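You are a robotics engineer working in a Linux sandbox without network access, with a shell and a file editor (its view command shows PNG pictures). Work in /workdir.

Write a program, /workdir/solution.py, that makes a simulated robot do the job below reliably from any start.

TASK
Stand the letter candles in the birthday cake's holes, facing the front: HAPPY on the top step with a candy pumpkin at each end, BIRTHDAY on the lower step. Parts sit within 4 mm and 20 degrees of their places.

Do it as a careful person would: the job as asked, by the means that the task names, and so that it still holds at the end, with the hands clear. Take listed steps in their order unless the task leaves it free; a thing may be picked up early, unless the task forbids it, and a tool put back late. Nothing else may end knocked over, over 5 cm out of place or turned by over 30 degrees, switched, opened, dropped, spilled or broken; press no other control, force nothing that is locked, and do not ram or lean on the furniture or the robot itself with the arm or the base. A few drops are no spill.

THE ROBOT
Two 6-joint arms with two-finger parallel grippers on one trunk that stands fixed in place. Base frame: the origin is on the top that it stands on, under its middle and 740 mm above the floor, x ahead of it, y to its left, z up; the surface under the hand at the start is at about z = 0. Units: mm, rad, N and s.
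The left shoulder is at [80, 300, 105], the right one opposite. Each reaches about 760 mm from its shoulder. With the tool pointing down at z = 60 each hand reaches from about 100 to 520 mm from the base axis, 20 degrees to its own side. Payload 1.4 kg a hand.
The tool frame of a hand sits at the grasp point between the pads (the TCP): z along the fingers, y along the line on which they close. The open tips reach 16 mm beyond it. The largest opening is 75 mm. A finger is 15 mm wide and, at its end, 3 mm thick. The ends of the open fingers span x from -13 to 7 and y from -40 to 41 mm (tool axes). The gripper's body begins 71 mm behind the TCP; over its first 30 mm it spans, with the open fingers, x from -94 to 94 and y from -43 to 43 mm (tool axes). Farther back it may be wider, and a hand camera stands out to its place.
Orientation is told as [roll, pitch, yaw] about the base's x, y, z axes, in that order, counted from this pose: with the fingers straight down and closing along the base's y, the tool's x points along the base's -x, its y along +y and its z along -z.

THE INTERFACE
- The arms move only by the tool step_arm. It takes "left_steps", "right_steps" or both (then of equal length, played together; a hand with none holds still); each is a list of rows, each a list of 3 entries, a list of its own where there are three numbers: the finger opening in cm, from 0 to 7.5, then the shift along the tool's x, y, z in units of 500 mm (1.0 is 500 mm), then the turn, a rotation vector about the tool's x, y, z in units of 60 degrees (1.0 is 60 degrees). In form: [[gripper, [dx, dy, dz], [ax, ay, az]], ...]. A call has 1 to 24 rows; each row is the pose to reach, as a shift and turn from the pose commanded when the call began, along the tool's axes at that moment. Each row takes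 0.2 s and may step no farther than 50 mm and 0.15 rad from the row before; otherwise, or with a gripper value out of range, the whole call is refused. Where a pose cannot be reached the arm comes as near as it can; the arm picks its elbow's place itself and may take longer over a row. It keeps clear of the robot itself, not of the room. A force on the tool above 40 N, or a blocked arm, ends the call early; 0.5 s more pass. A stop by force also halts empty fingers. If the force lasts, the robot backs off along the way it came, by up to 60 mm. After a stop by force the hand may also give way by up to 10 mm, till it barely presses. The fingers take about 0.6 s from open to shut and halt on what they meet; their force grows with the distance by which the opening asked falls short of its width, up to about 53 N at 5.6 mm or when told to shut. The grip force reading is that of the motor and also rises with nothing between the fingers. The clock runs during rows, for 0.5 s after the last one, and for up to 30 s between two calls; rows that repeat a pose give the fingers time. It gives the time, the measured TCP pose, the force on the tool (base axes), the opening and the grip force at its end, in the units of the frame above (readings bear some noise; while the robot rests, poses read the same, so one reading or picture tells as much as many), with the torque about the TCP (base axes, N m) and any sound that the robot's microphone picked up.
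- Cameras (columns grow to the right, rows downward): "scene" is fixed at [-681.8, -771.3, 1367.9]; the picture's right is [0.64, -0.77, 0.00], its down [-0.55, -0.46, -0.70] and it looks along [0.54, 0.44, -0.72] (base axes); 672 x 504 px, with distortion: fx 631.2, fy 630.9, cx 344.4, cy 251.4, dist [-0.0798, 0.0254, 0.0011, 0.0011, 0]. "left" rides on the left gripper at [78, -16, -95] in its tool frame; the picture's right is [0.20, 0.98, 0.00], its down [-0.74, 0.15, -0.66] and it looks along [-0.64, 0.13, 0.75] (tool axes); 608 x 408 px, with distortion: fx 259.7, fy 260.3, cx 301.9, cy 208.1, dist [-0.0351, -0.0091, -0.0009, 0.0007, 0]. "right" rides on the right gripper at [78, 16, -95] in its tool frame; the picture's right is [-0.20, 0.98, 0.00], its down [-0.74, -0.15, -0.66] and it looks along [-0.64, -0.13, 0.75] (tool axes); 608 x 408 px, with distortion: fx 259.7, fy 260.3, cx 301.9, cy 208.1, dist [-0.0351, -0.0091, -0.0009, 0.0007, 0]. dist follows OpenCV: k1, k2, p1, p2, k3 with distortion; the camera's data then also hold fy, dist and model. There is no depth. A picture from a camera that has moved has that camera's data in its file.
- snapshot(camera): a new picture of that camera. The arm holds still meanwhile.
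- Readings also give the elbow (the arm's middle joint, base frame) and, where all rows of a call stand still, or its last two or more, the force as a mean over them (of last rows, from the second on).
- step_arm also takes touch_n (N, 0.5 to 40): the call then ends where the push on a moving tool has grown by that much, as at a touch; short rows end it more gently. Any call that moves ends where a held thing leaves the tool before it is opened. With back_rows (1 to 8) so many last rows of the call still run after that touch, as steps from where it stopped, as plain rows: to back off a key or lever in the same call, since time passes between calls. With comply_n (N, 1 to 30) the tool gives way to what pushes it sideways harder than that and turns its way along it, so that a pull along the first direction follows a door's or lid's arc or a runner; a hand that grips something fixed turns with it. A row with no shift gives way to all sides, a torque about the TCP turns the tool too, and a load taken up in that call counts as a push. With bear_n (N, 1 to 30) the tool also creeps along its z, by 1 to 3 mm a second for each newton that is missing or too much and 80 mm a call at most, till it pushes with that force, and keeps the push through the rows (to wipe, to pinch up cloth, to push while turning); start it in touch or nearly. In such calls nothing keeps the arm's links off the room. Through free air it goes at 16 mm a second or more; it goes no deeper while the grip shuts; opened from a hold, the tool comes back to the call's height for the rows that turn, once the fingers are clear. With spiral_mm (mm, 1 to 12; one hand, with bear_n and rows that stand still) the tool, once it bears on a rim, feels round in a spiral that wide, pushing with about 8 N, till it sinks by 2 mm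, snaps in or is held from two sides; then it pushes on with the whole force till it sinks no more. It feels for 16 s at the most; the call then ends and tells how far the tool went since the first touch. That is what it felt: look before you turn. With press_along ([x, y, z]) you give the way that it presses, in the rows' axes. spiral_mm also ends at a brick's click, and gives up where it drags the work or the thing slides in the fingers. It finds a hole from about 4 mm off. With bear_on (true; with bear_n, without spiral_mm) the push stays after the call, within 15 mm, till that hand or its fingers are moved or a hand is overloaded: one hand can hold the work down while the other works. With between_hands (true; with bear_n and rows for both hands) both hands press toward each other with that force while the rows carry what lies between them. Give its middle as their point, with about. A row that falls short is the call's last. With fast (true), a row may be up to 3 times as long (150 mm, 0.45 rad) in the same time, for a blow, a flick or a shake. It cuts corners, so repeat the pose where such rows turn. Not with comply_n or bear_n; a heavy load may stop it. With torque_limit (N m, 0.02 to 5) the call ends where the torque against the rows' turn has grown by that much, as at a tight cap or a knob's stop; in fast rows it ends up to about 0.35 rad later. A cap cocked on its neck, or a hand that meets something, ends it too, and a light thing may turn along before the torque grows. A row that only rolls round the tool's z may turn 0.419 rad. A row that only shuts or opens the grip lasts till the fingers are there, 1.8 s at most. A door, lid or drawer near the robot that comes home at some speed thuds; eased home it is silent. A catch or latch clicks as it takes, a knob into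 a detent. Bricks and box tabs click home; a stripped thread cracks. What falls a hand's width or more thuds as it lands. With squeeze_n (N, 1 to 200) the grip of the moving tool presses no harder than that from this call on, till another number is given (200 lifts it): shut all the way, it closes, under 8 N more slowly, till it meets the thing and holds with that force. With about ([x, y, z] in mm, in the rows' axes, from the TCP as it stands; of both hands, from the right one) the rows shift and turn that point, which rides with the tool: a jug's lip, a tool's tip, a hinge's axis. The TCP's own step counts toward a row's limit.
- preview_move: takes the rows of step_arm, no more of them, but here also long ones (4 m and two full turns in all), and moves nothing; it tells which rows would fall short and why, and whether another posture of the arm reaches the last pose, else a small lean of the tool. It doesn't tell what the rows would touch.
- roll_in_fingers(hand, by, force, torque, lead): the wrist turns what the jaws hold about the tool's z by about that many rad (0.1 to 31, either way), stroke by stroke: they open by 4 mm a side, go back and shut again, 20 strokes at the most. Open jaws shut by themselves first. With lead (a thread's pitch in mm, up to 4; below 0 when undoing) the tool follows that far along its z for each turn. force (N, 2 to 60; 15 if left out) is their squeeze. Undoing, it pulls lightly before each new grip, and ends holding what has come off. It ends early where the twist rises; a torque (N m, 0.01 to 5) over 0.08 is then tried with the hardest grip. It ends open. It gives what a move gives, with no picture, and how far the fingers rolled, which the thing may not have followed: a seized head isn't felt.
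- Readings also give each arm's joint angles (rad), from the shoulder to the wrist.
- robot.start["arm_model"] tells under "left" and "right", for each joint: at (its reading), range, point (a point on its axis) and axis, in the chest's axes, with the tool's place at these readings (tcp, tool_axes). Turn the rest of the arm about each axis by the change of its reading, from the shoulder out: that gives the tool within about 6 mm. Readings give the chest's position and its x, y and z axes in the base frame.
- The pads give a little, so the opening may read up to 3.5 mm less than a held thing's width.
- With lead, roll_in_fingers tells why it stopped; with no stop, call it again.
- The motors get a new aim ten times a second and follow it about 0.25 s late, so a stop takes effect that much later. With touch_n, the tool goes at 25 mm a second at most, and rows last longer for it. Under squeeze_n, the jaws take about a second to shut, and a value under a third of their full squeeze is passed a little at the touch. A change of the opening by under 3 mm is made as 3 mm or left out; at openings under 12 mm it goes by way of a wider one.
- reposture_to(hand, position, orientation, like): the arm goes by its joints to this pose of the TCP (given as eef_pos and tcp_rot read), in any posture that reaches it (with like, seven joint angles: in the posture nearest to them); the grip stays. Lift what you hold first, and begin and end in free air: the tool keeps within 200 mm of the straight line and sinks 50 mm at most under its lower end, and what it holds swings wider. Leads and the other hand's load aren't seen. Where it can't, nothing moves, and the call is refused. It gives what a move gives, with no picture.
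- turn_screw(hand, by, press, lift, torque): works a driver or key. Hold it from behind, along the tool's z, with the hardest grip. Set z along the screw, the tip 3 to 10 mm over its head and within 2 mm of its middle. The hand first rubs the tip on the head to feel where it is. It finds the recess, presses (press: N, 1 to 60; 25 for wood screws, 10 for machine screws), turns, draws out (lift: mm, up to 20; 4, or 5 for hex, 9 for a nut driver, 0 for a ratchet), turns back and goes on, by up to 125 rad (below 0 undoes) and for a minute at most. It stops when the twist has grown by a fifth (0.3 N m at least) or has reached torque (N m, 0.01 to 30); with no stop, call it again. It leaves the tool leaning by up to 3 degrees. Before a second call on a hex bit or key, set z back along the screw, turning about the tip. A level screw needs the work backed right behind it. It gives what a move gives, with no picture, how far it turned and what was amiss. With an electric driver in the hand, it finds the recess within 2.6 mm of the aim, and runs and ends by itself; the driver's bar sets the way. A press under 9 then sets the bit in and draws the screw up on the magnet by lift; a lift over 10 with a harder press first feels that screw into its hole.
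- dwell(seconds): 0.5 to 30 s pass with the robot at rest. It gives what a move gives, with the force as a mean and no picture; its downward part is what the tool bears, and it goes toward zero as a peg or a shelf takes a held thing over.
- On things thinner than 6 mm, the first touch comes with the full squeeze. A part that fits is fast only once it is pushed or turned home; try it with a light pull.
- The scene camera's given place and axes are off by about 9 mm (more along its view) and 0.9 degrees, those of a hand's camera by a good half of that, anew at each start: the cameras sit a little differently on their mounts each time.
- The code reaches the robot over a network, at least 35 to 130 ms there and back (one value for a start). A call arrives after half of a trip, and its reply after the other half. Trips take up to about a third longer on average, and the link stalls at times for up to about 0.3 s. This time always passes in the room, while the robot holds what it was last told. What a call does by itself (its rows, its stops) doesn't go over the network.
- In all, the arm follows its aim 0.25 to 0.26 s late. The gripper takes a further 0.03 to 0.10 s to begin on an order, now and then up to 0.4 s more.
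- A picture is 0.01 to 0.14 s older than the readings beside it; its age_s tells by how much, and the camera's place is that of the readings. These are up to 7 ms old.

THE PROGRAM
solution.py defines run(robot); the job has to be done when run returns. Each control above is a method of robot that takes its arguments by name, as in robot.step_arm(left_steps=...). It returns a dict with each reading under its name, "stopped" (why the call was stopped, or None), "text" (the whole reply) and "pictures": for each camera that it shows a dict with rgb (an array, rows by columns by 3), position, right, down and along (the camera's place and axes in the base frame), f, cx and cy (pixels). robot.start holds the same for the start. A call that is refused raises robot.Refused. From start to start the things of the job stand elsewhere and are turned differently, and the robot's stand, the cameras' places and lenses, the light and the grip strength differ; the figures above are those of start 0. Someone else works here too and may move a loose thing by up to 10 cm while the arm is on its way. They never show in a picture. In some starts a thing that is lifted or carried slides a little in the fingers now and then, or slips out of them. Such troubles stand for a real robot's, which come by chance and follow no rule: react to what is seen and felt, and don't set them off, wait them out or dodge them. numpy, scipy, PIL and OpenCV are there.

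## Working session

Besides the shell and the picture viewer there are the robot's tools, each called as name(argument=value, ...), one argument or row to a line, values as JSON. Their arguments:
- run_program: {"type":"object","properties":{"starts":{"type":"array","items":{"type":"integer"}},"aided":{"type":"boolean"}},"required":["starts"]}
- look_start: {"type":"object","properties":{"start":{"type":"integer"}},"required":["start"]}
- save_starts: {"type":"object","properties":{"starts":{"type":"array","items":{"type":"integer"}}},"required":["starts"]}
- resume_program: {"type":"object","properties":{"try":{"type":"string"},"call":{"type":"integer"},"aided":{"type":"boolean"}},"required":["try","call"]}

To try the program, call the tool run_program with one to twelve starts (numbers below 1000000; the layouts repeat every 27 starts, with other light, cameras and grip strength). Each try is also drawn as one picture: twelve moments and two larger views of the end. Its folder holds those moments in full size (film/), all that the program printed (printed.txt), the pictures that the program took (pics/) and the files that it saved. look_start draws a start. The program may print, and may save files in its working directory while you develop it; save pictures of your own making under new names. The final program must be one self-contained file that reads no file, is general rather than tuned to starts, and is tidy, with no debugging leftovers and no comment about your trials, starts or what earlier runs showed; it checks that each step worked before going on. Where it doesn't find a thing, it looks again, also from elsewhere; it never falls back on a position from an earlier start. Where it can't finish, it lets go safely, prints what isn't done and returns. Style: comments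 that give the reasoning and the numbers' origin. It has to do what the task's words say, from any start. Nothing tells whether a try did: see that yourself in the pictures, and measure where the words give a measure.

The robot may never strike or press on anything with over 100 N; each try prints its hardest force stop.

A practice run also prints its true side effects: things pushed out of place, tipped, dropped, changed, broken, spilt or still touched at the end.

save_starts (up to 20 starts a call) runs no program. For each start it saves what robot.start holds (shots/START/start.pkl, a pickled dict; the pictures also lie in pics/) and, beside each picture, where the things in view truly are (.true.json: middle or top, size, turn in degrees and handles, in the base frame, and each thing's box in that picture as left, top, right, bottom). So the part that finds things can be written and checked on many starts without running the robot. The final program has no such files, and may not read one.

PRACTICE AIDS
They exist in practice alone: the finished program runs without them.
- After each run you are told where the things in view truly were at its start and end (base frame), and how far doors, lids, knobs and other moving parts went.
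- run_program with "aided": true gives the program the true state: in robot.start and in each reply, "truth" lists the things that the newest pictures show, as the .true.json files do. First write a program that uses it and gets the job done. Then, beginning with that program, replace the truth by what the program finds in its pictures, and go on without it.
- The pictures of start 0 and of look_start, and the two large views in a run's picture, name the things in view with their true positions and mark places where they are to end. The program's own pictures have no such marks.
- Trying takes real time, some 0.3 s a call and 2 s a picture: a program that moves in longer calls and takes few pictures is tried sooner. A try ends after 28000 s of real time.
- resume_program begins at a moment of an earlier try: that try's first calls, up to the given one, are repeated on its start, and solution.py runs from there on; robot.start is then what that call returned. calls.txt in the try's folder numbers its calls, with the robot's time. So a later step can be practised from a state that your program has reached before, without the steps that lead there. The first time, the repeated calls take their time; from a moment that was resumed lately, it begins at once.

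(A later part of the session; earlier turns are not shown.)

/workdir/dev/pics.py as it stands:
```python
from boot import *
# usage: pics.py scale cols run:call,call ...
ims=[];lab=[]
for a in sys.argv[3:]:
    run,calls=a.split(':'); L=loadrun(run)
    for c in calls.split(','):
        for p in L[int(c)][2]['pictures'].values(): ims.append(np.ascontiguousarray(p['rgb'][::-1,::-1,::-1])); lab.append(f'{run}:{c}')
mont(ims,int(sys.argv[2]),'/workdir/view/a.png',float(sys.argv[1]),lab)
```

```bash
cd /workdir; sed -n 505,745p runs/028_start141/printed.txt
```

```text
[1274] sink 6 2.8
[1275] sink 3 2.1
[1283] look right cake:71/86@372,-86,-89
    confirm D 104/113 [ 0.3 -1.5  1.5] [ 0.5 -2.2  4.4]
[1283] MOVE hole 13 A cost 24.2 left tilt 38 cake [119. -44.  62.] 30
[1286] look left block:66/74@394,270,107 cake:61/71@372,-86,-89
    confirm A 74/80 [0.8 0.  0. ] [ 0.2 -0.  -0.8]
[1291] look left block:41/46@394,270,107 cake:63/75@372,-86,-89
    confirm A 79/81 [-0.2  0.1 -0.1] [-0.   0.2 -0. ]
[1299]  closed width 8.6 miss [-0.  -0.2  0.7] y 0.1
[1308] look left cake:40/41@372,-86,-89
[1309] watch 319.781515290511 [  87.  -344.3  217.6]
[1310] look right cake:92/95@372,-86,-89 block:49/53@418,-420,89
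[1321] look left cake:29/29@372,-86,-89
[1322] look right cake:86/90@372,-86,-89 block:48/53@418,-420,89
      hold turn 1.2 shift [-1.  -0.8] left [-0.4  0.3] [1322] h22 steer [ 0.6 -2.2  2.5] tip [-1.   2.1 21.5] doubt 0.3 F 3.8
[1327] look left cake:18/21@372,-86,-89
[1328] look right cake:85/89@372,-86,-89 block:50/53@418,-420,89
      hold turn -0.0 shift [-1. -1.] left [-0.4  0.3] [1328] h5 steer [ 0.7 -0.7  3.2] tip [-0.4  2.   2.3] doubt 0.5 F 2.2
[1333] look left cake:23/23@372,-86,-89
[1334] look right cake:84/89@372,-86,-89 block:50/53@418,-420,89
      hold turn 0.9 shift [-1. -1.] left [-0.4  0.3] [1334] h5 steer [-1.1  0.7  0.4] tip [ 0.9 -0.4  5.8] doubt 0.3 F 1.2
[1343] look left cake:20/23@372,-86,-89
[1344] look right cake:77/84@372,-86,-89 block:51/53@418,-420,89
      hold turn 0.1 shift [-1.  -1.1] left [-0.4  0.3] [1344] h-2 steer [0.2 0.1 1.6] tip [ 0.1 -1.1 -4.6] doubt 0.3 F -2.5
[1345] sink 13 -3.7
[1346] sink 10 1.9
[1347] sink 8 -0.2
[1348] sink 6 5.1
[1349] sink 3 6.1
[1357] look right cake:64/82@375,-84,-88 block:48/53@418,-420,89
    confirm A 0/83 [0. 0. 0.] [0. 0. 0.]
[1360] look left 
[1364] look right cake:33/43@375,-85,-89
    confirm A 0/95 [0. 0. 0.] [0. 0. 0.]
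[1366] look right 
[1370] look left cake:17/28@374,-85,-88
    confirm A 0/74 [0. 0. 0.] [-0. -0. -0.]
Trying again: the A does not show in its hole
[1376] look left block:117/140@394,270,107
[1379] look right block:108/123@418,-420,89
[1382] look left cake:76/93@376,-86,-89
[1386] look right block:115/148@394,270,107
[1388] look right block:91/132@418,-420,89
[1390] look right cake:44/58@376,-86,-89
[1393] look left block:129/149@394,270,107
[1396] look right block:142/149@418,-420,89 cake:54/65@370,-86,-88
[1399] look left cake:54/73@372,-85,-88
parts D12/4 B7/5 P4/-2 A2/-1 Y5/-2 R9/1 pumpkin0/-90 pumpkin6/0 I8/0 P3/-2 H1/-3 T10/-1 Y3/-165 H11/6 places 5
left [ 0.2 -0.2 -2.9 -1.3 -3.  -5.1] [-3.1 -1.3  6.5] [-0.   0.2 -0.1  0.6  2.3 -0.4]
right [-0.4 -0.2 -0.8 -0.4 -1.6 -0.9] [ 5.8  1.1 10.7] [-0.1 -0.4  0.   0.3  0.6  0.4]
no route to 13
[1399] MOVE hole 14 Y cost 11.7 right tilt 8 cake [119. -44.  62.] 0
[1403] look right block:86/93@418,-420,89
    confirm Y 48/50 [ 0.2  0.2 -0.2] [-0.4 -0.7 -8.4]
[1408] look right block:98/101@418,-420,89
    confirm Y 69/75 [ 0.3 -0.6 -0.5] [-0.4 -0.1 -0.5]
[1417]  closed width 8.6 miss [0.4 0.7 0.3] y 0.5
[1426] look right cake:26/33@372,-85,-88 block:85/98@418,-420,89
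[1427] watch 264.47983809619126 [190.3  14.6 102. ]
[1428] look left 
[1429] watch 323.68409345198967 [134.5  48.6  99.8]
[1430] look left cake:44/62@372,-85,-88
[1440] look right block:87/106@418,-420,89
[1441] look left cake:43/63@372,-85,-88
      hold turn 0.5 shift [ 1.  -1.1] left [0.7 2.1] [1441] h22 steer [ 0.4 -0.3  1.2] tip [-3.7 -0.7 23.9] doubt 0.4 F 1.4
[1446] look right block:86/103@418,-420,89
[1447] look left cake:44/63@373,-85,-88
      hold turn 0.5 shift [ 1.1 -1.5] left [0.8 2.7] [1447] h5 steer [-0.7 -0.9  0. ] tip [ 0.8 -0.3  5.2] doubt 0.5 F -2.4
[1452] look right block:77/98@418,-420,89
[1453] look left cake:45/60@373,-85,-88
      hold turn -0.1 shift [ 1.2 -1.8] left [1.  2.3] [1453] h-2 steer [-0.3  0.5 -1.1] tip [ 0.9  0.1 -1.2] doubt 0.3 F 3.5
[1454] sink 13 1.6
[1455] sink 10 2.4
[1456] sink 8 2.8
[1457] sink 6 3.1
[1458] sink 3 3.2
[1467] look left cake:43/55@373,-85,-88
    confirm Y 70/70 [ 1.5 -1.   0.7] [-2.3 -0.4  0.9]
[1471] look left cake:65/74@378,-84,-88
    confirm D 83/89 [ 1.6 -1.4  1.2] [ 0.4  0.1 -4.2]
    confirm B 88/134 [ 0.2 -0.7  2.4] [-1.2 -2.7  2.5]
    confirm P 96/102 [ 3.2 -2.   0.9] [1.3 0.6 5. ]
    confirm A 82/84 [ 3.4 -1.   0.9] [0.6 0.9 0.2]
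    confirm Y 39/39 [ 2.5 -1.3  2.2] [-0.6 -0.3 -0.2]
    confirm R 81/119 [ 3.  -1.7  1.2] [ 1.3  1.2 -0.1]
    confirm pumpkin 49/64 [ 1.1  1.5 -0.1] [-0.6  1.   0. ]
    confirm pumpkin 52/65 [ 2.9 -2.5  1. ] [ 1.2  0.9 -0. ]
    confirm I 50/76 [ 2.9 -1.5  1.5] [ 1.3  2.7 -1.4]
    confirm P 103/109 [ 3.  -1.9  0.6] [ 0.5 -0.9  4. ]
    confirm H 103/121 [ 3.1 -0.6  1.2] [-0.1  1.3 -1.4]
    confirm T 53/74 [ 2.9 -1.2  1.6] [ 2.3  0.8 -1.1]
    confirm Y 71/72 [ 1.5 -0.7  3.1] [-0.1  0.2  0.9]
    confirm H 91/105 [ 2.8 -2.   4.1] [-0.9  1.6 -1.3]
[1473] look left block:117/138@394,270,107
[1476] look right block:118/136@418,-419,89
[1478] look right 
[1481] look left cake:51/59@376,-84,-88
[1485] look right block:114/150@394,270,107
[1487] look right block:105/145@419,-419,89
[1490] look left cake:48/59@375,-87,-88
[1492] look left block:136/151@394,270,107
[1495] look right block:155/161@419,-419,89 cake:41/55@375,-87,-88
[1497] look right cake:72/83@376,-83,-89 block:39/52@394,270,107
parts D12/0 B7/7 P4/3 A2/-1 Y5/-2 R9/0 pumpkin0/-90 pumpkin6/0 I8/-1 P3/2 H1/-5 T10/-2 YNone/2 HNone/4 places 7
left [ 0.2 -0.3 -2.7 -1.4 -3.  -5.1] [-3.2 -1.3  6.4] [-0.   0.2 -0.1  0.6  2.1 -0.2]
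right [-0.4 -0.2 -0.7 -0.4 -1.6 -0.9] [ 5.8  1.1 10.6] [-0.1 -0.4  0.   0.3  0.5  0.3]
[1497] MOVE hole 11 H cost 32.7 right tilt 14 block [-84. -40.  28.] 0
[1499] look right cake:26/36@375,-86,-89
    confirm H 26/49 [ 2.7  3.1 -0.8] [ 0.5 -0.4 -0.1]
[1507] look right cake:17/17@373,-86,-89
    confirm H 28/62 [ 2.3  3.5 -0.9] [0.1 0.5 0.2]
Trying again: the H does not show where it stood
[1512] look left block:115/141@394,270,107
[1515] look right block:118/136@419,-419,89
[1517] look right cake:40/59@375,-85,-89
[1519] look right block:111/148@394,270,107
[1521] look right block:108/147@419,-419,89
[1524] look left cake:49/60@374,-85,-89
[1526] look left block:130/150@394,270,107
[1529] look right block:155/160@419,-419,89 cake:42/55@373,-86,-89
[1532] look left cake:51/59@376,-88,-88
parts D12/0 B7/7 P4/3 A2/-1 Y5/-2 R9/0 pumpkin0/-90 pumpkin6/0 I8/-1 P3/2 H1/-5 T10/-2 YNone/2 HNone/12 places 8
left [ 0.2 -0.3 -2.5 -1.4 -3.  -5.1] [-3.1 -1.3  6.4] [-0.   0.1 -0.1  0.6  2.  -0.2]
right [-0.4 -0.2 -0.5 -0.4 -1.6 -0.9] [ 5.8  1.2 10.5] [-0.1 -0.4  0.   0.3  0.4  0.4]
[1532] MOVE hole 11 H cost 37.7 left tilt 26 block [-84. -40.  28.] -150
[1534] look left cake:49/52@374,-90,-89 block:45/57@419,-419,89
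    confirm H 33/41 [-1.  -3.5 -0.6] [-1.5  0.5 -6.2]
[1543] look left cake:17/17@373,-90,-89
    confirm H 34/41 [ 0.4  0.3 -0. ] [-0.1  1.9  0.5]
[1551]  closed width 8.3 miss [0.6 0.5 0. ] y 1.1
[1564] look left block:83/98@394,270,107 cake:57/64@369,-86,-90
[1566] watch 300.8712173031313 [225.9  21.   98.8]
[1567] look right 
[1568] watch 295.7806702691448 [256.   17.3 145.1]
[1569] look right block:71/95@394,270,107
[1577] look left block:45/53@394,270,107
[1578] look right block:68/96@394,270,107
      hold turn 0.8 shift [ 1.8 -3.1] left [0.4 0.8] [1578] h22 steer [-0.3  0.3  1.3] tip [-1.  -1.1 22.6] doubt 0.7 F 2.2
[1583] look left block:44/57@394,270,107
[1584] look right block:64/90@394,270,107
      hold turn 2.0 shift [ 1.7 -3.3] left [0.5 1.2] [1584] h5 steer [-0.7  0.   1.6] tip [-1.2  1.2  4. ] doubt 0.4 F 0.6
[1589] look left block:47/57@394,270,107
[1590] look right block:63/90@394,270,107
      hold turn 0.8 shift [ 2.2 -3.9] left [-0.4  1.1] [1590] h5 steer [-0.7  1.  -0.2] tip [ 2.2 -0.8  4.9] doubt 0.7 F 0.3
[1595] look left block:45/55@394,270,107
[1596] look right block:66/93@394,270,107
      hold turn 2.2 shift [ 1.9 -3.7] left [ 0.5 -0. ] [1596] h5 steer [-1.1  0.8 -0.8] tip [-0.5  0.4  6.2] doubt 0.6 F 0.4
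[1603] look left block:45/55@394,270,107
[1604] look right block:62/83@394,270,107
      hold turn 2.4 shift [ 1.9 -3.6] left [-0.4  1. ] [1604] h-2 steer [-0.1 -0.6  0. ] tip [ 0.4  0.  -2.2] doubt 0.5 F 2.8
[1605] sink 17 1.1
[1606] sink 14 1.8
[1607] sink 10 3.0
[1608] sink 6 2.7
[1609] sink 3 2.3
[1615] look right block:61/83@394,270,107
    confirm H 118/127 [-0.2 -0.4  0.9] [-0.2 -0.5 -5.1]
[1615] MOVE hole 11 H cost 15.9 left tilt 20 cake [ 17. -44.  62.] 0
[1618] look left block:63/79@394,270,107 cake:45/61@370,-86,-90
    confirm H 84/84 [ 0.5  0.3 -1. ] [1.1 0.1 5.3]
[1622] look left block:42/51@394,270,107
    confirm H 79/84 [ 0.6  0.4 -0.7] [-0.3 -0.1  0.1]
[1628]  closed width 8.6 miss [-0.1 -0.1  1. ] y 0.2
[1638] look left cake:30/31@370,-86,-89
[1639] watch 323.43985092088917 [  28.9 -165.8  173.3]
[1640] look right cake:54/82@373,-85,-89
[1650] look left cake:19/19@372,-85,-89
[1651] look right cake:50/81@372,-84,-89
      hold turn 1.7 shift [-0.8 -0.2] left [-1.8  0.2] [1651] h22 steer [-0.3  0.2  0.9] tip [ 3.   1.1 22.3] doubt 0.4 F -4.3
[1655] look left cake:19/19@372,-84,-89
[1656] look right cake:50/80@372,-83,-89
      hold turn 1.8 shift [-0.5 -0.3] left [-1.   0.1] [1656] h5 steer [-0.5 -0.3 -0.2] tip [-0.7  0.1  5. ] doubt 0.3 F -1.3
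[1659] look left cake:19/19@372,-83,-89
[1660] look right cake:54/78@372,-83,-89
      hold turn 2.7 shift [-0.4 -0.3] left [-0.9  0.2] [1660] h-2 steer [ 0.2  0.1 -1.4] tip [-0.2  0.4 -0.1] doubt 0.2 F 1.4
[1661] sink 13 2.2
[1662] sink 10 3.8
[1663] sink 8 2.5
[1664] sink 6 -3.1
[1665] sink 3 2.8
[1673] look right cake:50/73@372,-83,-89
    confirm H 106/121 [ 2.6 -0.1  0.5] [ 0.9 -2.7  3.6]
no route to 13
[1673] MOVE hole 14 Y cost 10.0 right tilt 20 cake [119. -44.  62.] 0
[1676] look right cake:74/90@372,-83,-89
    confirm Y 62/73 [-0.6  4.  -1.3] [-0.5  1.4 -4.4]
[1684] look right 
    confirm Y 54/73 [-0.4 -1.1 -3.6] [-0.8  0.3  3.8]
[1694]  closed width 8.6 miss [-0.3 -0.5  1.3] y -0.5
[1704] look right cake:81/103@372,-84,-89
[1706] watch 258.28775200526246 [161.9 -26.7 147.3]
[1707] look left cake:46/63@372,-84,-89
[1715] look right cake:57/89@372,-85,-89
[1716] look left cake:44/62@372,-85,-89
      hold turn 1.5 shift [0.7 1.9] left [ 0.3 -0.7] [1716] h22 steer [-0.2 -0.  -0.7] tip [ 1.7 -1.2 19.9] doubt 0.3 F 2.2
[1720] look right cake:38/60@372,-85,-89
[1721] look left cake:47/61@372,-85,-89
      hold turn 1.4 shift [0.7 2.2] left [ 0.2 -1.1] [1721] h5 steer [0.1 0.2 1. ] tip [-0.4 -1.   4.3] doubt 0.2 F -0.1
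[1725] look right cake:40/60@372,-85,-89
[1726] look left cake:42/58@372,-85,-89
      hold turn 1.4 shift [0.7 2.3] left [ 0.3 -1. ] [1726] h-2 steer [ 0.1 -0.2 -0.6] tip [-0.7 -0.2 -1.6] doubt 0.2 F 2.4
[1727] sink 13 1.8
[1728] sink 10 1.7
[1729] sink 8 1.9
[1730] sink 6 1.9
[1731] sink 3 2.8
[1739] look left cake:42/55@372,-85,-89
    confirm Y 72/72 [ 2.8 -1.9  2. ] [ 0.4 -0.6 -0.3]
[1742] look left cake:64/73@373,-85,-89
    confirm D 91/103 [-1.9  0.9  0.9] [-2.3 -1.2 -2.1]
    confirm B 85/130 [-1.8 -0.5  1. ] [-0.9 -0.2  1.5]
    confirm P 99/101 [-1.3  0.6  0.1] [ 0.5 -1.1  0.6]
    confirm A 78/84 [-1.8  0.3  0.1] [ 0.2 -0.3  0.3]
    confirm Y 32/32 [-1.   0.6 -0.2] [-0.5 -0.6 -0.2]
    confirm R 83/118 [-1.7 -0.2  0.2] [ 0.5 -0.6  0.1]
    confirm pumpkin 55/65 [ 0.9 -1.7  0.4] [0.6 1.1 0. ]
    confirm pumpkin 53/65 [-0.9  0.5 -0.2] [-0.4 -0.9  0. ]
    confirm I 51/76 [-2.1 -0.7  0.1] [ 0.2 -0.7 -1.2]
    confirm P 104/108 [-1.6  0.1  0.1] [ 0.8 -0.9  0.7]
    confirm H 104/121 [-1.8 -0.1  0. ] [-0.5  0.   0.2]
    confirm T 54/74 [-1.4  0.5 -0.2] [ 0.7 -0.5  0.2]
    confirm Y 72/72 [-0.1  0.7  0.6] [ 0.1 -0.1  0.4]
    confirm H 91/102 [-0.9 -0.1  1.2] [-0.1 -1.6 -6.1]
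[1744] look left block:120/140@394,270,107
[1747] look right block:113/136@419,-419,89
[1749] look right 
[1752] look left cake:51/62@373,-85,-89
[1756] look right block:110/146@394,270,107
[1758] look right block:102/145@419,-419,89
[1761] look left cake:51/59@373,-85,-89
[1763] look left block:130/151@394,270,107
[1766] look right block:153/161@419,-419,89 cake:46/52@373,-85,-89
[1768] look right cake:61/73@376,-82,-89
parts D12/-2 B7/9 P4/3 A2/-1 Y5/-2 R9/1 pumpkin0/-90 pumpkin6/-0 I8/-2 P3/2 H1/-5 T10/-2 Y14/0 H11/-3 places 10
left [ 0.3 -0.4 -2.2 -1.5 -3.  -5. ] [-3.2 -1.2  6.2] [ 0.   0.1 -0.1  0.7  1.7  0.1]
right [-0.3 -0.1 -0.7 -0.3 -1.6 -0.9] [ 5.9  1.1 10.5] [-0.1 -0.5  0.   0.3  0.4  0.4]
Not done: A (lower step)
calls 1770 real 4555 cpu 768 peak MB 283
                                                                                                                                                                                                                                                                                                                                                                                                                                                                                                                                                                                                                                                                                                                                                                                                                                                                                                                                                                                                                                                                                                                                                                                                                                                                                                                                                                                                                                                                                                                                                                                                                                                                                        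                                                                                                                                                                                                                                                                                                                                                                                                                                                                                                                                                                                                                                                                                                                                                                                                                                                                                                                                                                                                                
```

View /workdir/runs/028_start153/film.png

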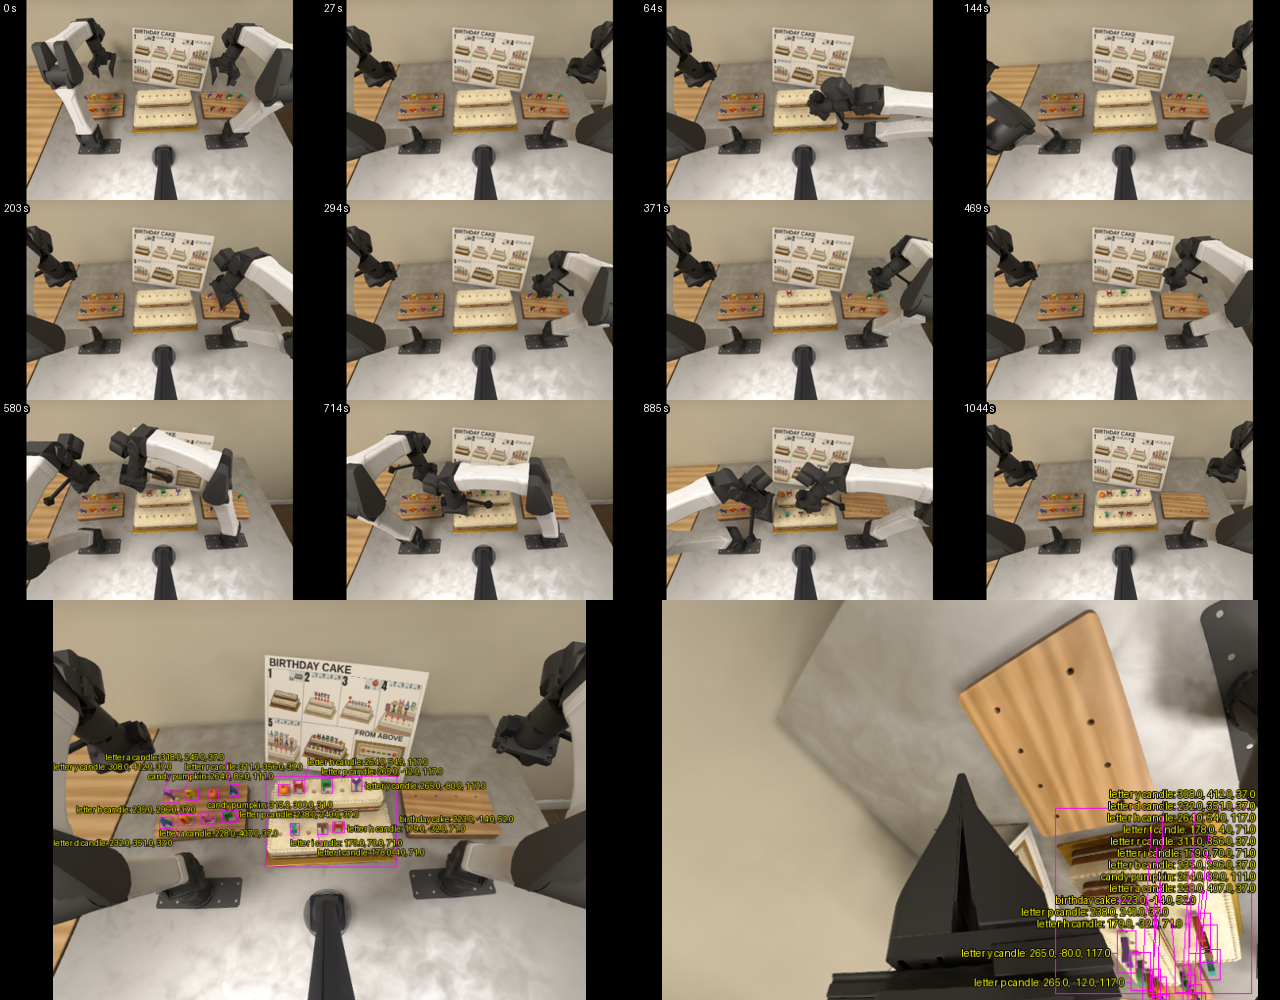

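View /workdir/runs/028_start141/film.png

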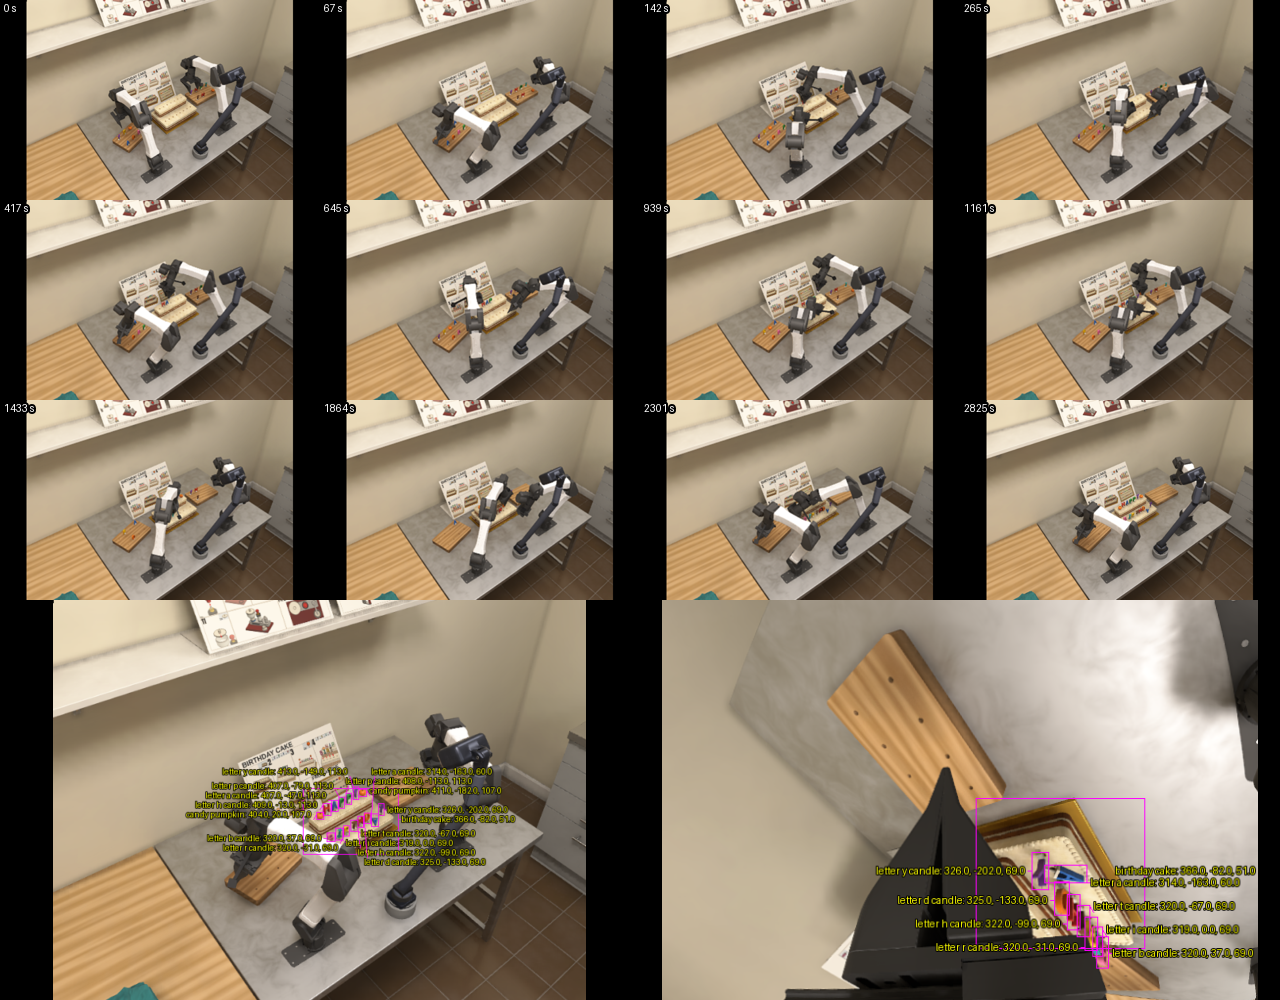

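```bash
cd /workdir/dev; python pics.py 0.7 3 028_start153:0,6,8,10,12,37,39,41,43 2>&1 | tail -3; cat boot.py; cat ../src/40_models.py
```

```text
import glob,json,pickle,sys,os,time
def DBG(*a): pass
_MISS=None
for f in sorted(x[:-3] for x in os.listdir('/workdir/src') if x.endswith('.py')): exec(open(f'/workdir/src/{f}.py').read())
from mont import mont
from truth import layout
np.set_printoptions(precision=2,suppress=True,linewidth=200)
def loadrun(run):
    """list of (name,kwargs,reply) with pictures filled in"""
    d=f'/workdir/runs/{run}'; L=pickle.load(open(d+'/log.pkl','rb'))
    F={c:sorted(glob.glob(f'{d}/pics/*_{c}.png'),key=lambda f:int(os.path.basename(f).split('_')[0])) for c in('left','right','scene')}
    for i,(n,k,r) in enumerate(L):
        if isinstance(r,dict):
            for c,p in r['pictures'].items(): p['file']=F[c].pop(0); p['rgb']=cv2.imread(p['file'])[...,::-1]
    return L
class R0:
    def __init__(s,st): s.start=st
def surveys():
    out={}
    for d in sorted(glob.glob('/workdir/runs/009_*')):
        L=loadrun(os.path.basename(d)); s=int(d.split('start')[1]); pics=[]
        for n,k,r in L:
            if n=='snapshot': pics.append((k['camera'],r['pictures'][k['camera']],last[k['camera']+'_width']))
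            else: last=r
        out[s]=(L[0][2],pics)
    import logs
    for run,s in(('005_start3',3),('006_start15',15)):
        S=logs.snaps(run,['block','cake']); out[s]=(pickle.load(open(f'/workdir/shots/{s}/start.pkl','rb')),[(x['h'],x['pic'],x['r'][x['h']+'_width']) for x in S if x['h']!='scene'])
    return out
def blocks_of(parts):
    out=[]
    for sg in(1,-1):
        P=np.array([p[1:3] for p in parts if p[2]*sg>0 and p[0]!='@']); best=None
        H=np.array([(u,v) for u in(-84,-28,28,84) for v in(-40,40)])
        for yaw in np.arange(-140,-40,0.25):
            Q=H@rot([0,0,yaw*DEG])[:2,:2].T
            for h in Q:
                c=P[0]-h
                d=P[:,None]-(Q+c)[None]; j=np.linalg.norm(d,axis=2).argmin(1); e=d[np.arange(len(P)),j]; c=c+e.mean(0); e=((e-e.mean(0))**2).sum()
                if best is None or e<best[0]: best=(e,c,yaw)
        out.append(upright(*best[1],best[2]*DEG))
    return out
def draw(pic,T,groups,im=None,k=2):
    if im is None: im=cv2.resize(pic.rgb[...,::-1].astype(np.uint8),None,fx=k,fy=k,interpolation=cv2.INTER_CUBIC)
    for j,g in enumerate(groups):
        P=apply(T,g[0]); P=P[pic.shows(P)]
        for u in pic.px(P): cv2.circle(im,tuple(np.round((u+.5)*k-.5).astype(int)),1,[(255,0,0),(0,255,0),(0,0,255),(255,0,255),(255,255,0)][j%5],-1)
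    return im
class EndOfLog(Exception): pass
class Replay:
    """plays a try's replies back, whatever is asked"""
    class Refused(Exception): pass
    def __init__(s,run,stop=10**9): s.L=loadrun(run); s.start=s.L[0][2]; s.log=[0]; s.stop=stop
    def __getattr__(s,n):
        def f(**k):
            i=len(s.log)
            if i>=min(len(s.L),s.stop): raise EndOfLog()
            if s.L[i][0]!=n:
                if n!='snapshot' and s.L[i][0]=='snapshot': return next(r for m,_,r in s.L[i::-1] if m!='snapshot')
                while n=='snapshot' and s.L[i][0]!=n:
                    s.log.append(0); i+=1
                    if i>=len(s.L): raise EndOfLog()
            s.log.append(0); return s.L[i][2]
        return f
def truth_of(r):
    t=r.get('truth'); return (t['things'] if isinstance(t,dict) else t) or []


# --------------------------------------------------------------------------------------
# The shapes of the things, measured in close pictures. Each stands at z = 0 with its
# x along its rows of holes (the way the words read) and its y toward its back.
# --------------------------------------------------------------------------------------

UP = np.array([0.0, 0.0, 1.0])


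def select(group, keep):
    """Some of the points of a group of edges (see Fit)."""
    return tuple(column[keep] for column in group[:3]) + group[3:]


def facing(eye, P, outward):
    """The cosine between each outward direction and the way to eye."""
    return np.sum((eye - P) * outward, axis=1) / np.linalg.norm(eye - P, axis=1)


def plate_outline(eye, rim, foot):
    """The outline of a plate: its top edge on the far sides, its foot on the near ones."""
    P, along, outward = rim
    P = P.copy()
    P[facing(eye, P, outward) > 0, 2] = foot
    return P, along, outward


def rings(holes, radius):
    """Edge points on a level circle round each hole."""
    outward = np.tile(circle(8), (len(holes), 1))
    return np.repeat(holes, 8, axis=0) + radius * outward, np.cross(UP, outward), outward


class Cake:
    """Two steps on a gold board: seven holes in the top one, eight in the lower one."""
    name = "cake"
    turn = 2 * math.pi  # the turn after which it looks the same
    height = 153.0  # with candles on it
    seat = 4.0  # its holes are 18 mm deep, so a part's foot rests that far above the icing
    holes = np.array([(34 * (i - 3), 42, 104) for i in range(7)]
                     + [(34 * (i - 3.5), -44, 58) for i in range(8)], float)
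    tiers = Shape([slab(130, 5, 79, 12, (58, 104)), slab(147.5, -90, 90, 12, (6, 58))], 1000)
    shape = Shape(tiers.solids + [box((-160, 160), (-105, 105), (0, 6.5))], 15)
    stripes = [border(130, 5, 79, 12, 84.3, 8), border(147.5, -90, 90, 12, 38, 8)]  # their upper edges
    board = border(159.8, -104.7, 104.7, 4, 6.7, 10)
    # For the search: colour, height, (half length, front, back) of an area, and its weight
    areas = [("gold", 6, (160, -105, 105), 3), ("gold", 6, (140, -85, 85), -3), ("gold", 6, (185, -130, 130), -1),
             ("stripe", 24, (156, -99, 99), 3), ("stripe", 24, (138, -81, 81), -3),
             ("stripe", 72, (139, -4, 88), 3), ("stripe", 72, (121, 14, 70), -3),
             ("cream", 104, (130, 5, 79), 0.4), ("cream", 58, (147, -90, 0), 0.4)]

    @classmethod
    def edges(cls, eye, free):
        groups = []
        for P, along, outward in cls.stripes:
            least = np.clip(np.linalg.norm(eye - P, axis=1) / 600, 0.15, 0.3)  # flatter, a stripe is too thin
            groups.append(select((P, along, np.tile(UP, (len(P), 1)), "stripe"), facing(eye, P, outward) > least))
        board = plate_outline(eye, cls.board, 1.3)
        groups.append(select(board + ("gold",), ~cls.tiers.crossed(eye, board[0], 3)))
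        ring = rings(cls.holes[free], 5.4)
        groups.append(select(ring + ("ring",), ~cls.tiers.crossed(eye, ring[0] + 4 * UP, 3)))
        return groups


class Block:
    """A wooden block, in whose eight holes the parts are supplied."""
    name = "block"
    turn = math.pi
    height, seat = 73.0, 0.0
    holes = np.array([(x, y, 28) for y in (-40, 40) for x in (-84, -28, 28, 84)], float)
    shape = Shape([slab(120, -75, 75, 8, (0, 28))], 15)
    rim = border(120, -74.8, 74.8, 8.3, 28, 7)
    areas = [("wood", 14, (124, -79, 79), 2.5), ("wood", 14, (155, -110, 110), -1.5)]

    @classmethod
    def edges(cls, eye, free):
        return [plate_outline(eye, cls.rim, 0) + ("timber",),
                rings(cls.holes[free], 2.75) + ("shade",)]


def bowl(top, bottom, straight, widest):
    """The middle line of a letter's round part, from its stem and back to it."""
    a = np.linspace(0, math.pi, 7)
    arc = np.c_[straight + (widest - straight) * np.sin(a), (top + bottom + (top - bottom) * np.cos(a)) / 2]
    return [(-8.8, top), *arc, (-8.8, bottom)]


def stroke(a, b):
    """A stroke of a letter: 4.4 mm wide with round ends, 9 mm thick, cut off by the foot."""
    a, b = np.array(a, float), np.array(b, float)
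    along = (b - a) / np.linalg.norm(b - a)
    rim = 2.2 * circle(8)[:, :2] @ np.array([along, (-along[1], along[0])])
    return [(x, y, max(z, 4)) for x, z in np.r_[a + rim, b + rim] for y in (-4.5, 4.5)]


SPIKE = 22.0  # its length under each part
MOUTH = 2.4  # how far from a hole's middle its tip still goes in without touching
TIP = np.array([0.0, 0.0, -SPIKE])
POINT = Shape([np.r_[turned([(1.5, 0), (1.5, 4 - SPIKE)], 8), turned([(0.4, -SPIKE)], 8)]], 1.5)
FOOT = Shape([box((-11, 11), (-4.5, 4.5), (0, 4))], 1.5)
CARRIED = Shape([np.r_[box((-12, 12), (-8, 8), (0, 40)), [TIP]]], 1000)  # about the room that any part takes


class Letter:
    """A candle, given by the lines that its strokes follow. Its origin is the middle of its foot."""
    thickness = 9.0
    middle = np.array([0.0, 0.0, 21.0])  # where the pads take it
    pale = [POINT, FOOT]
    bulk = Shape([box((-11, 11), (-4.5, 4.5), (0, 40)), box((-9, 9), (-0.5, 0.5), (40, 45))], 12)  # with wicks

    def __init__(self, name, colour, symmetric, *lines):
        self.name, self.symmetric = name, symmetric
        self.pieces = [(Shape([stroke(a, b) for line in lines for a, b in zip(line, line[1:])], 1.7), colour)]


class Pumpkin:
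    """Round, so it has no front."""
    name, symmetric = "pumpkin", True
    thickness = 26.0
    middle = np.array([0.0, 0.0, 11.5])
    pale = [POINT]
    bulk = Shape([turned([(8, 0), (13.5, 6), (13.5, 15), (3, 27)], 8)], 30)
    body = turned([(r, 10.6 + side * z) for side in (1, -1)
                   for r, z in ((13, 1.8), (12.3, 5), (10.7, 7.6), (8.2, 9.4), (4, 10.6))], 20)
    pieces = [(Shape([body], 2), "orange"), (Shape([turned([(2.5, 21), (1.8, 27)], 8)], 1.5), "green")]


STEM = [(-8.8, 4), (-8.8, 37.8)]
KINDS = {kind.name: kind for kind in (
    Letter("H", "red", True, STEM, [(8.8, 4), (8.8, 37.8)], [(-8.8, 22.3), (8.8, 22.3)]),
    Letter("A", "blue", True, [(-8.8, 4), (0, 37.8), (8.8, 4)], [(-5, 18), (5, 18)]),
    Letter("P", "green", False, STEM, bowl(37.8, 21, 1, 8.8)),
    Letter("Y", "purple", True, [(0, 4), (0, 22)], [(-8.8, 37.8), (0, 22), (8.8, 37.8)]),
    Letter("B", "pink", False, STEM, bowl(37.8, 23, 0, 6.8), bowl(23, 7, 1.5, 8.8)),
    Letter("I", "teal", True, [(0, 7), (0, 37.8)], [(-5, 7), (5, 7)], [(-5, 37.8), (5, 37.8)]),
    Letter("R", "yellow", False, STEM, bowl(37.8, 22, 1, 8.4), [(-0.5, 22), (8.8, 4)]),
    Letter("T", "brown", True, [(0, 4), (0, 37.8)], [(-8.8, 37.8), (8.8, 37.8)]),
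    Letter("D", "orange", False, STEM, bowl(37.8, 7, -2, 8.8)),
    Pumpkin)}

# What belongs in each of the cake's holes, and the order that the card behind it shows:
# HAPPY, the pumpkins, BIRTHDAY.
WANTED = ["pumpkin", *"HAPPY", "pumpkin", *"BIRTHDAY"]
ORDER = [1, 2, 3, 4, 5, 0, 6, *range(7, 15)]


@functools.cache
def gripper(opening):
    """The fingers and their carriage in the tool frame. A finger is a pyramid with an upright
    face toward the camera and a back that slants away at 43 degrees."""
    tip = [(6, 0, 16.3), (6, 2.9, 16.1), (-4.5, 0, 16.4), (-4.5, 1.5, 16.1)]
    kink = [(6, 0, -10.7), (6, 7.7, -10.7), (-30, 0, -10.7), (-30, 3, -10.7)]
    root = [(x, y, z) for x in (6, -63) for y in (0, 24) for z in (-48, -71) if (x, y, z) != (-63, 24, -48)]
    fingers = [[(x, side * (opening / 2 + y), z) for x, y, z in corners]
               for side in (1, -1) for corners in (tip + kink, kink + root)]
    return Shape(fingers + [box((-94, 6), (-43, 43), (-101, -62))], 1000)


@functools.cache
def hand(opening, side):
    """The same with the camera (a 28 mm cube on a stalk) and the wrist's motors."""
    camera = box((59, 97), (-16 * side - 16, -16 * side + 16), (-114, -76))
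    stalk = np.r_[camera[::2], box((0, 0), (-10, 10), (-160, -130))]
    return Shape(gripper(opening).solids + [camera, stalk, box((-84, 0), (-40, 40), (-200, -101))], 40)


@functools.cache
def limb(length):
    """A link of an arm along z, with the motors at its ends."""
    return Shape([turned([(30, -45), (52, -20), (52, length + 20), (30, length + 45)], 8)], 40)


def finger_edges(opening):
    """Points on the fingers' outlines in the tool frame: (points, along, outward, feature)."""
    lines = [((6, 2.93, 16.09), (6, 7.68, -10.69), (0, 1, 0), 8),
             ((6, 7.68, -10.69), (6, 23.02, -47.42), (0, 1, 0), 10),
             ((-4.49, 0, 16.39), (-18.45, 0.24, 1.81), (0, -1, 0), 8),
             ((-18.45, 0.24, 1.81), (-48.25, 2.35, -31.1), (0, -1, 0), 8),
             ((6, 0.4, 16.09), (6, 1.9, 16.09), (0, 0, 1), 3),
             ((4.5, 0.1, 16.13), (-3.5, 0.1, 16.36), (0, 0, 1), 4)]
    rows = []
    for a, b, outward, count in lines:
        a, run = np.add(a, (0, opening / 2, 0)), np.subtract(b, a)
        for side in (1, -1):
            rows += [np.array([a + t * run, run, outward]) * (1, side, 1) for t in np.linspace(0.1, 0.9, count)]
    return (*np.array(rows).transpose(1, 0, 2), "shade")
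```

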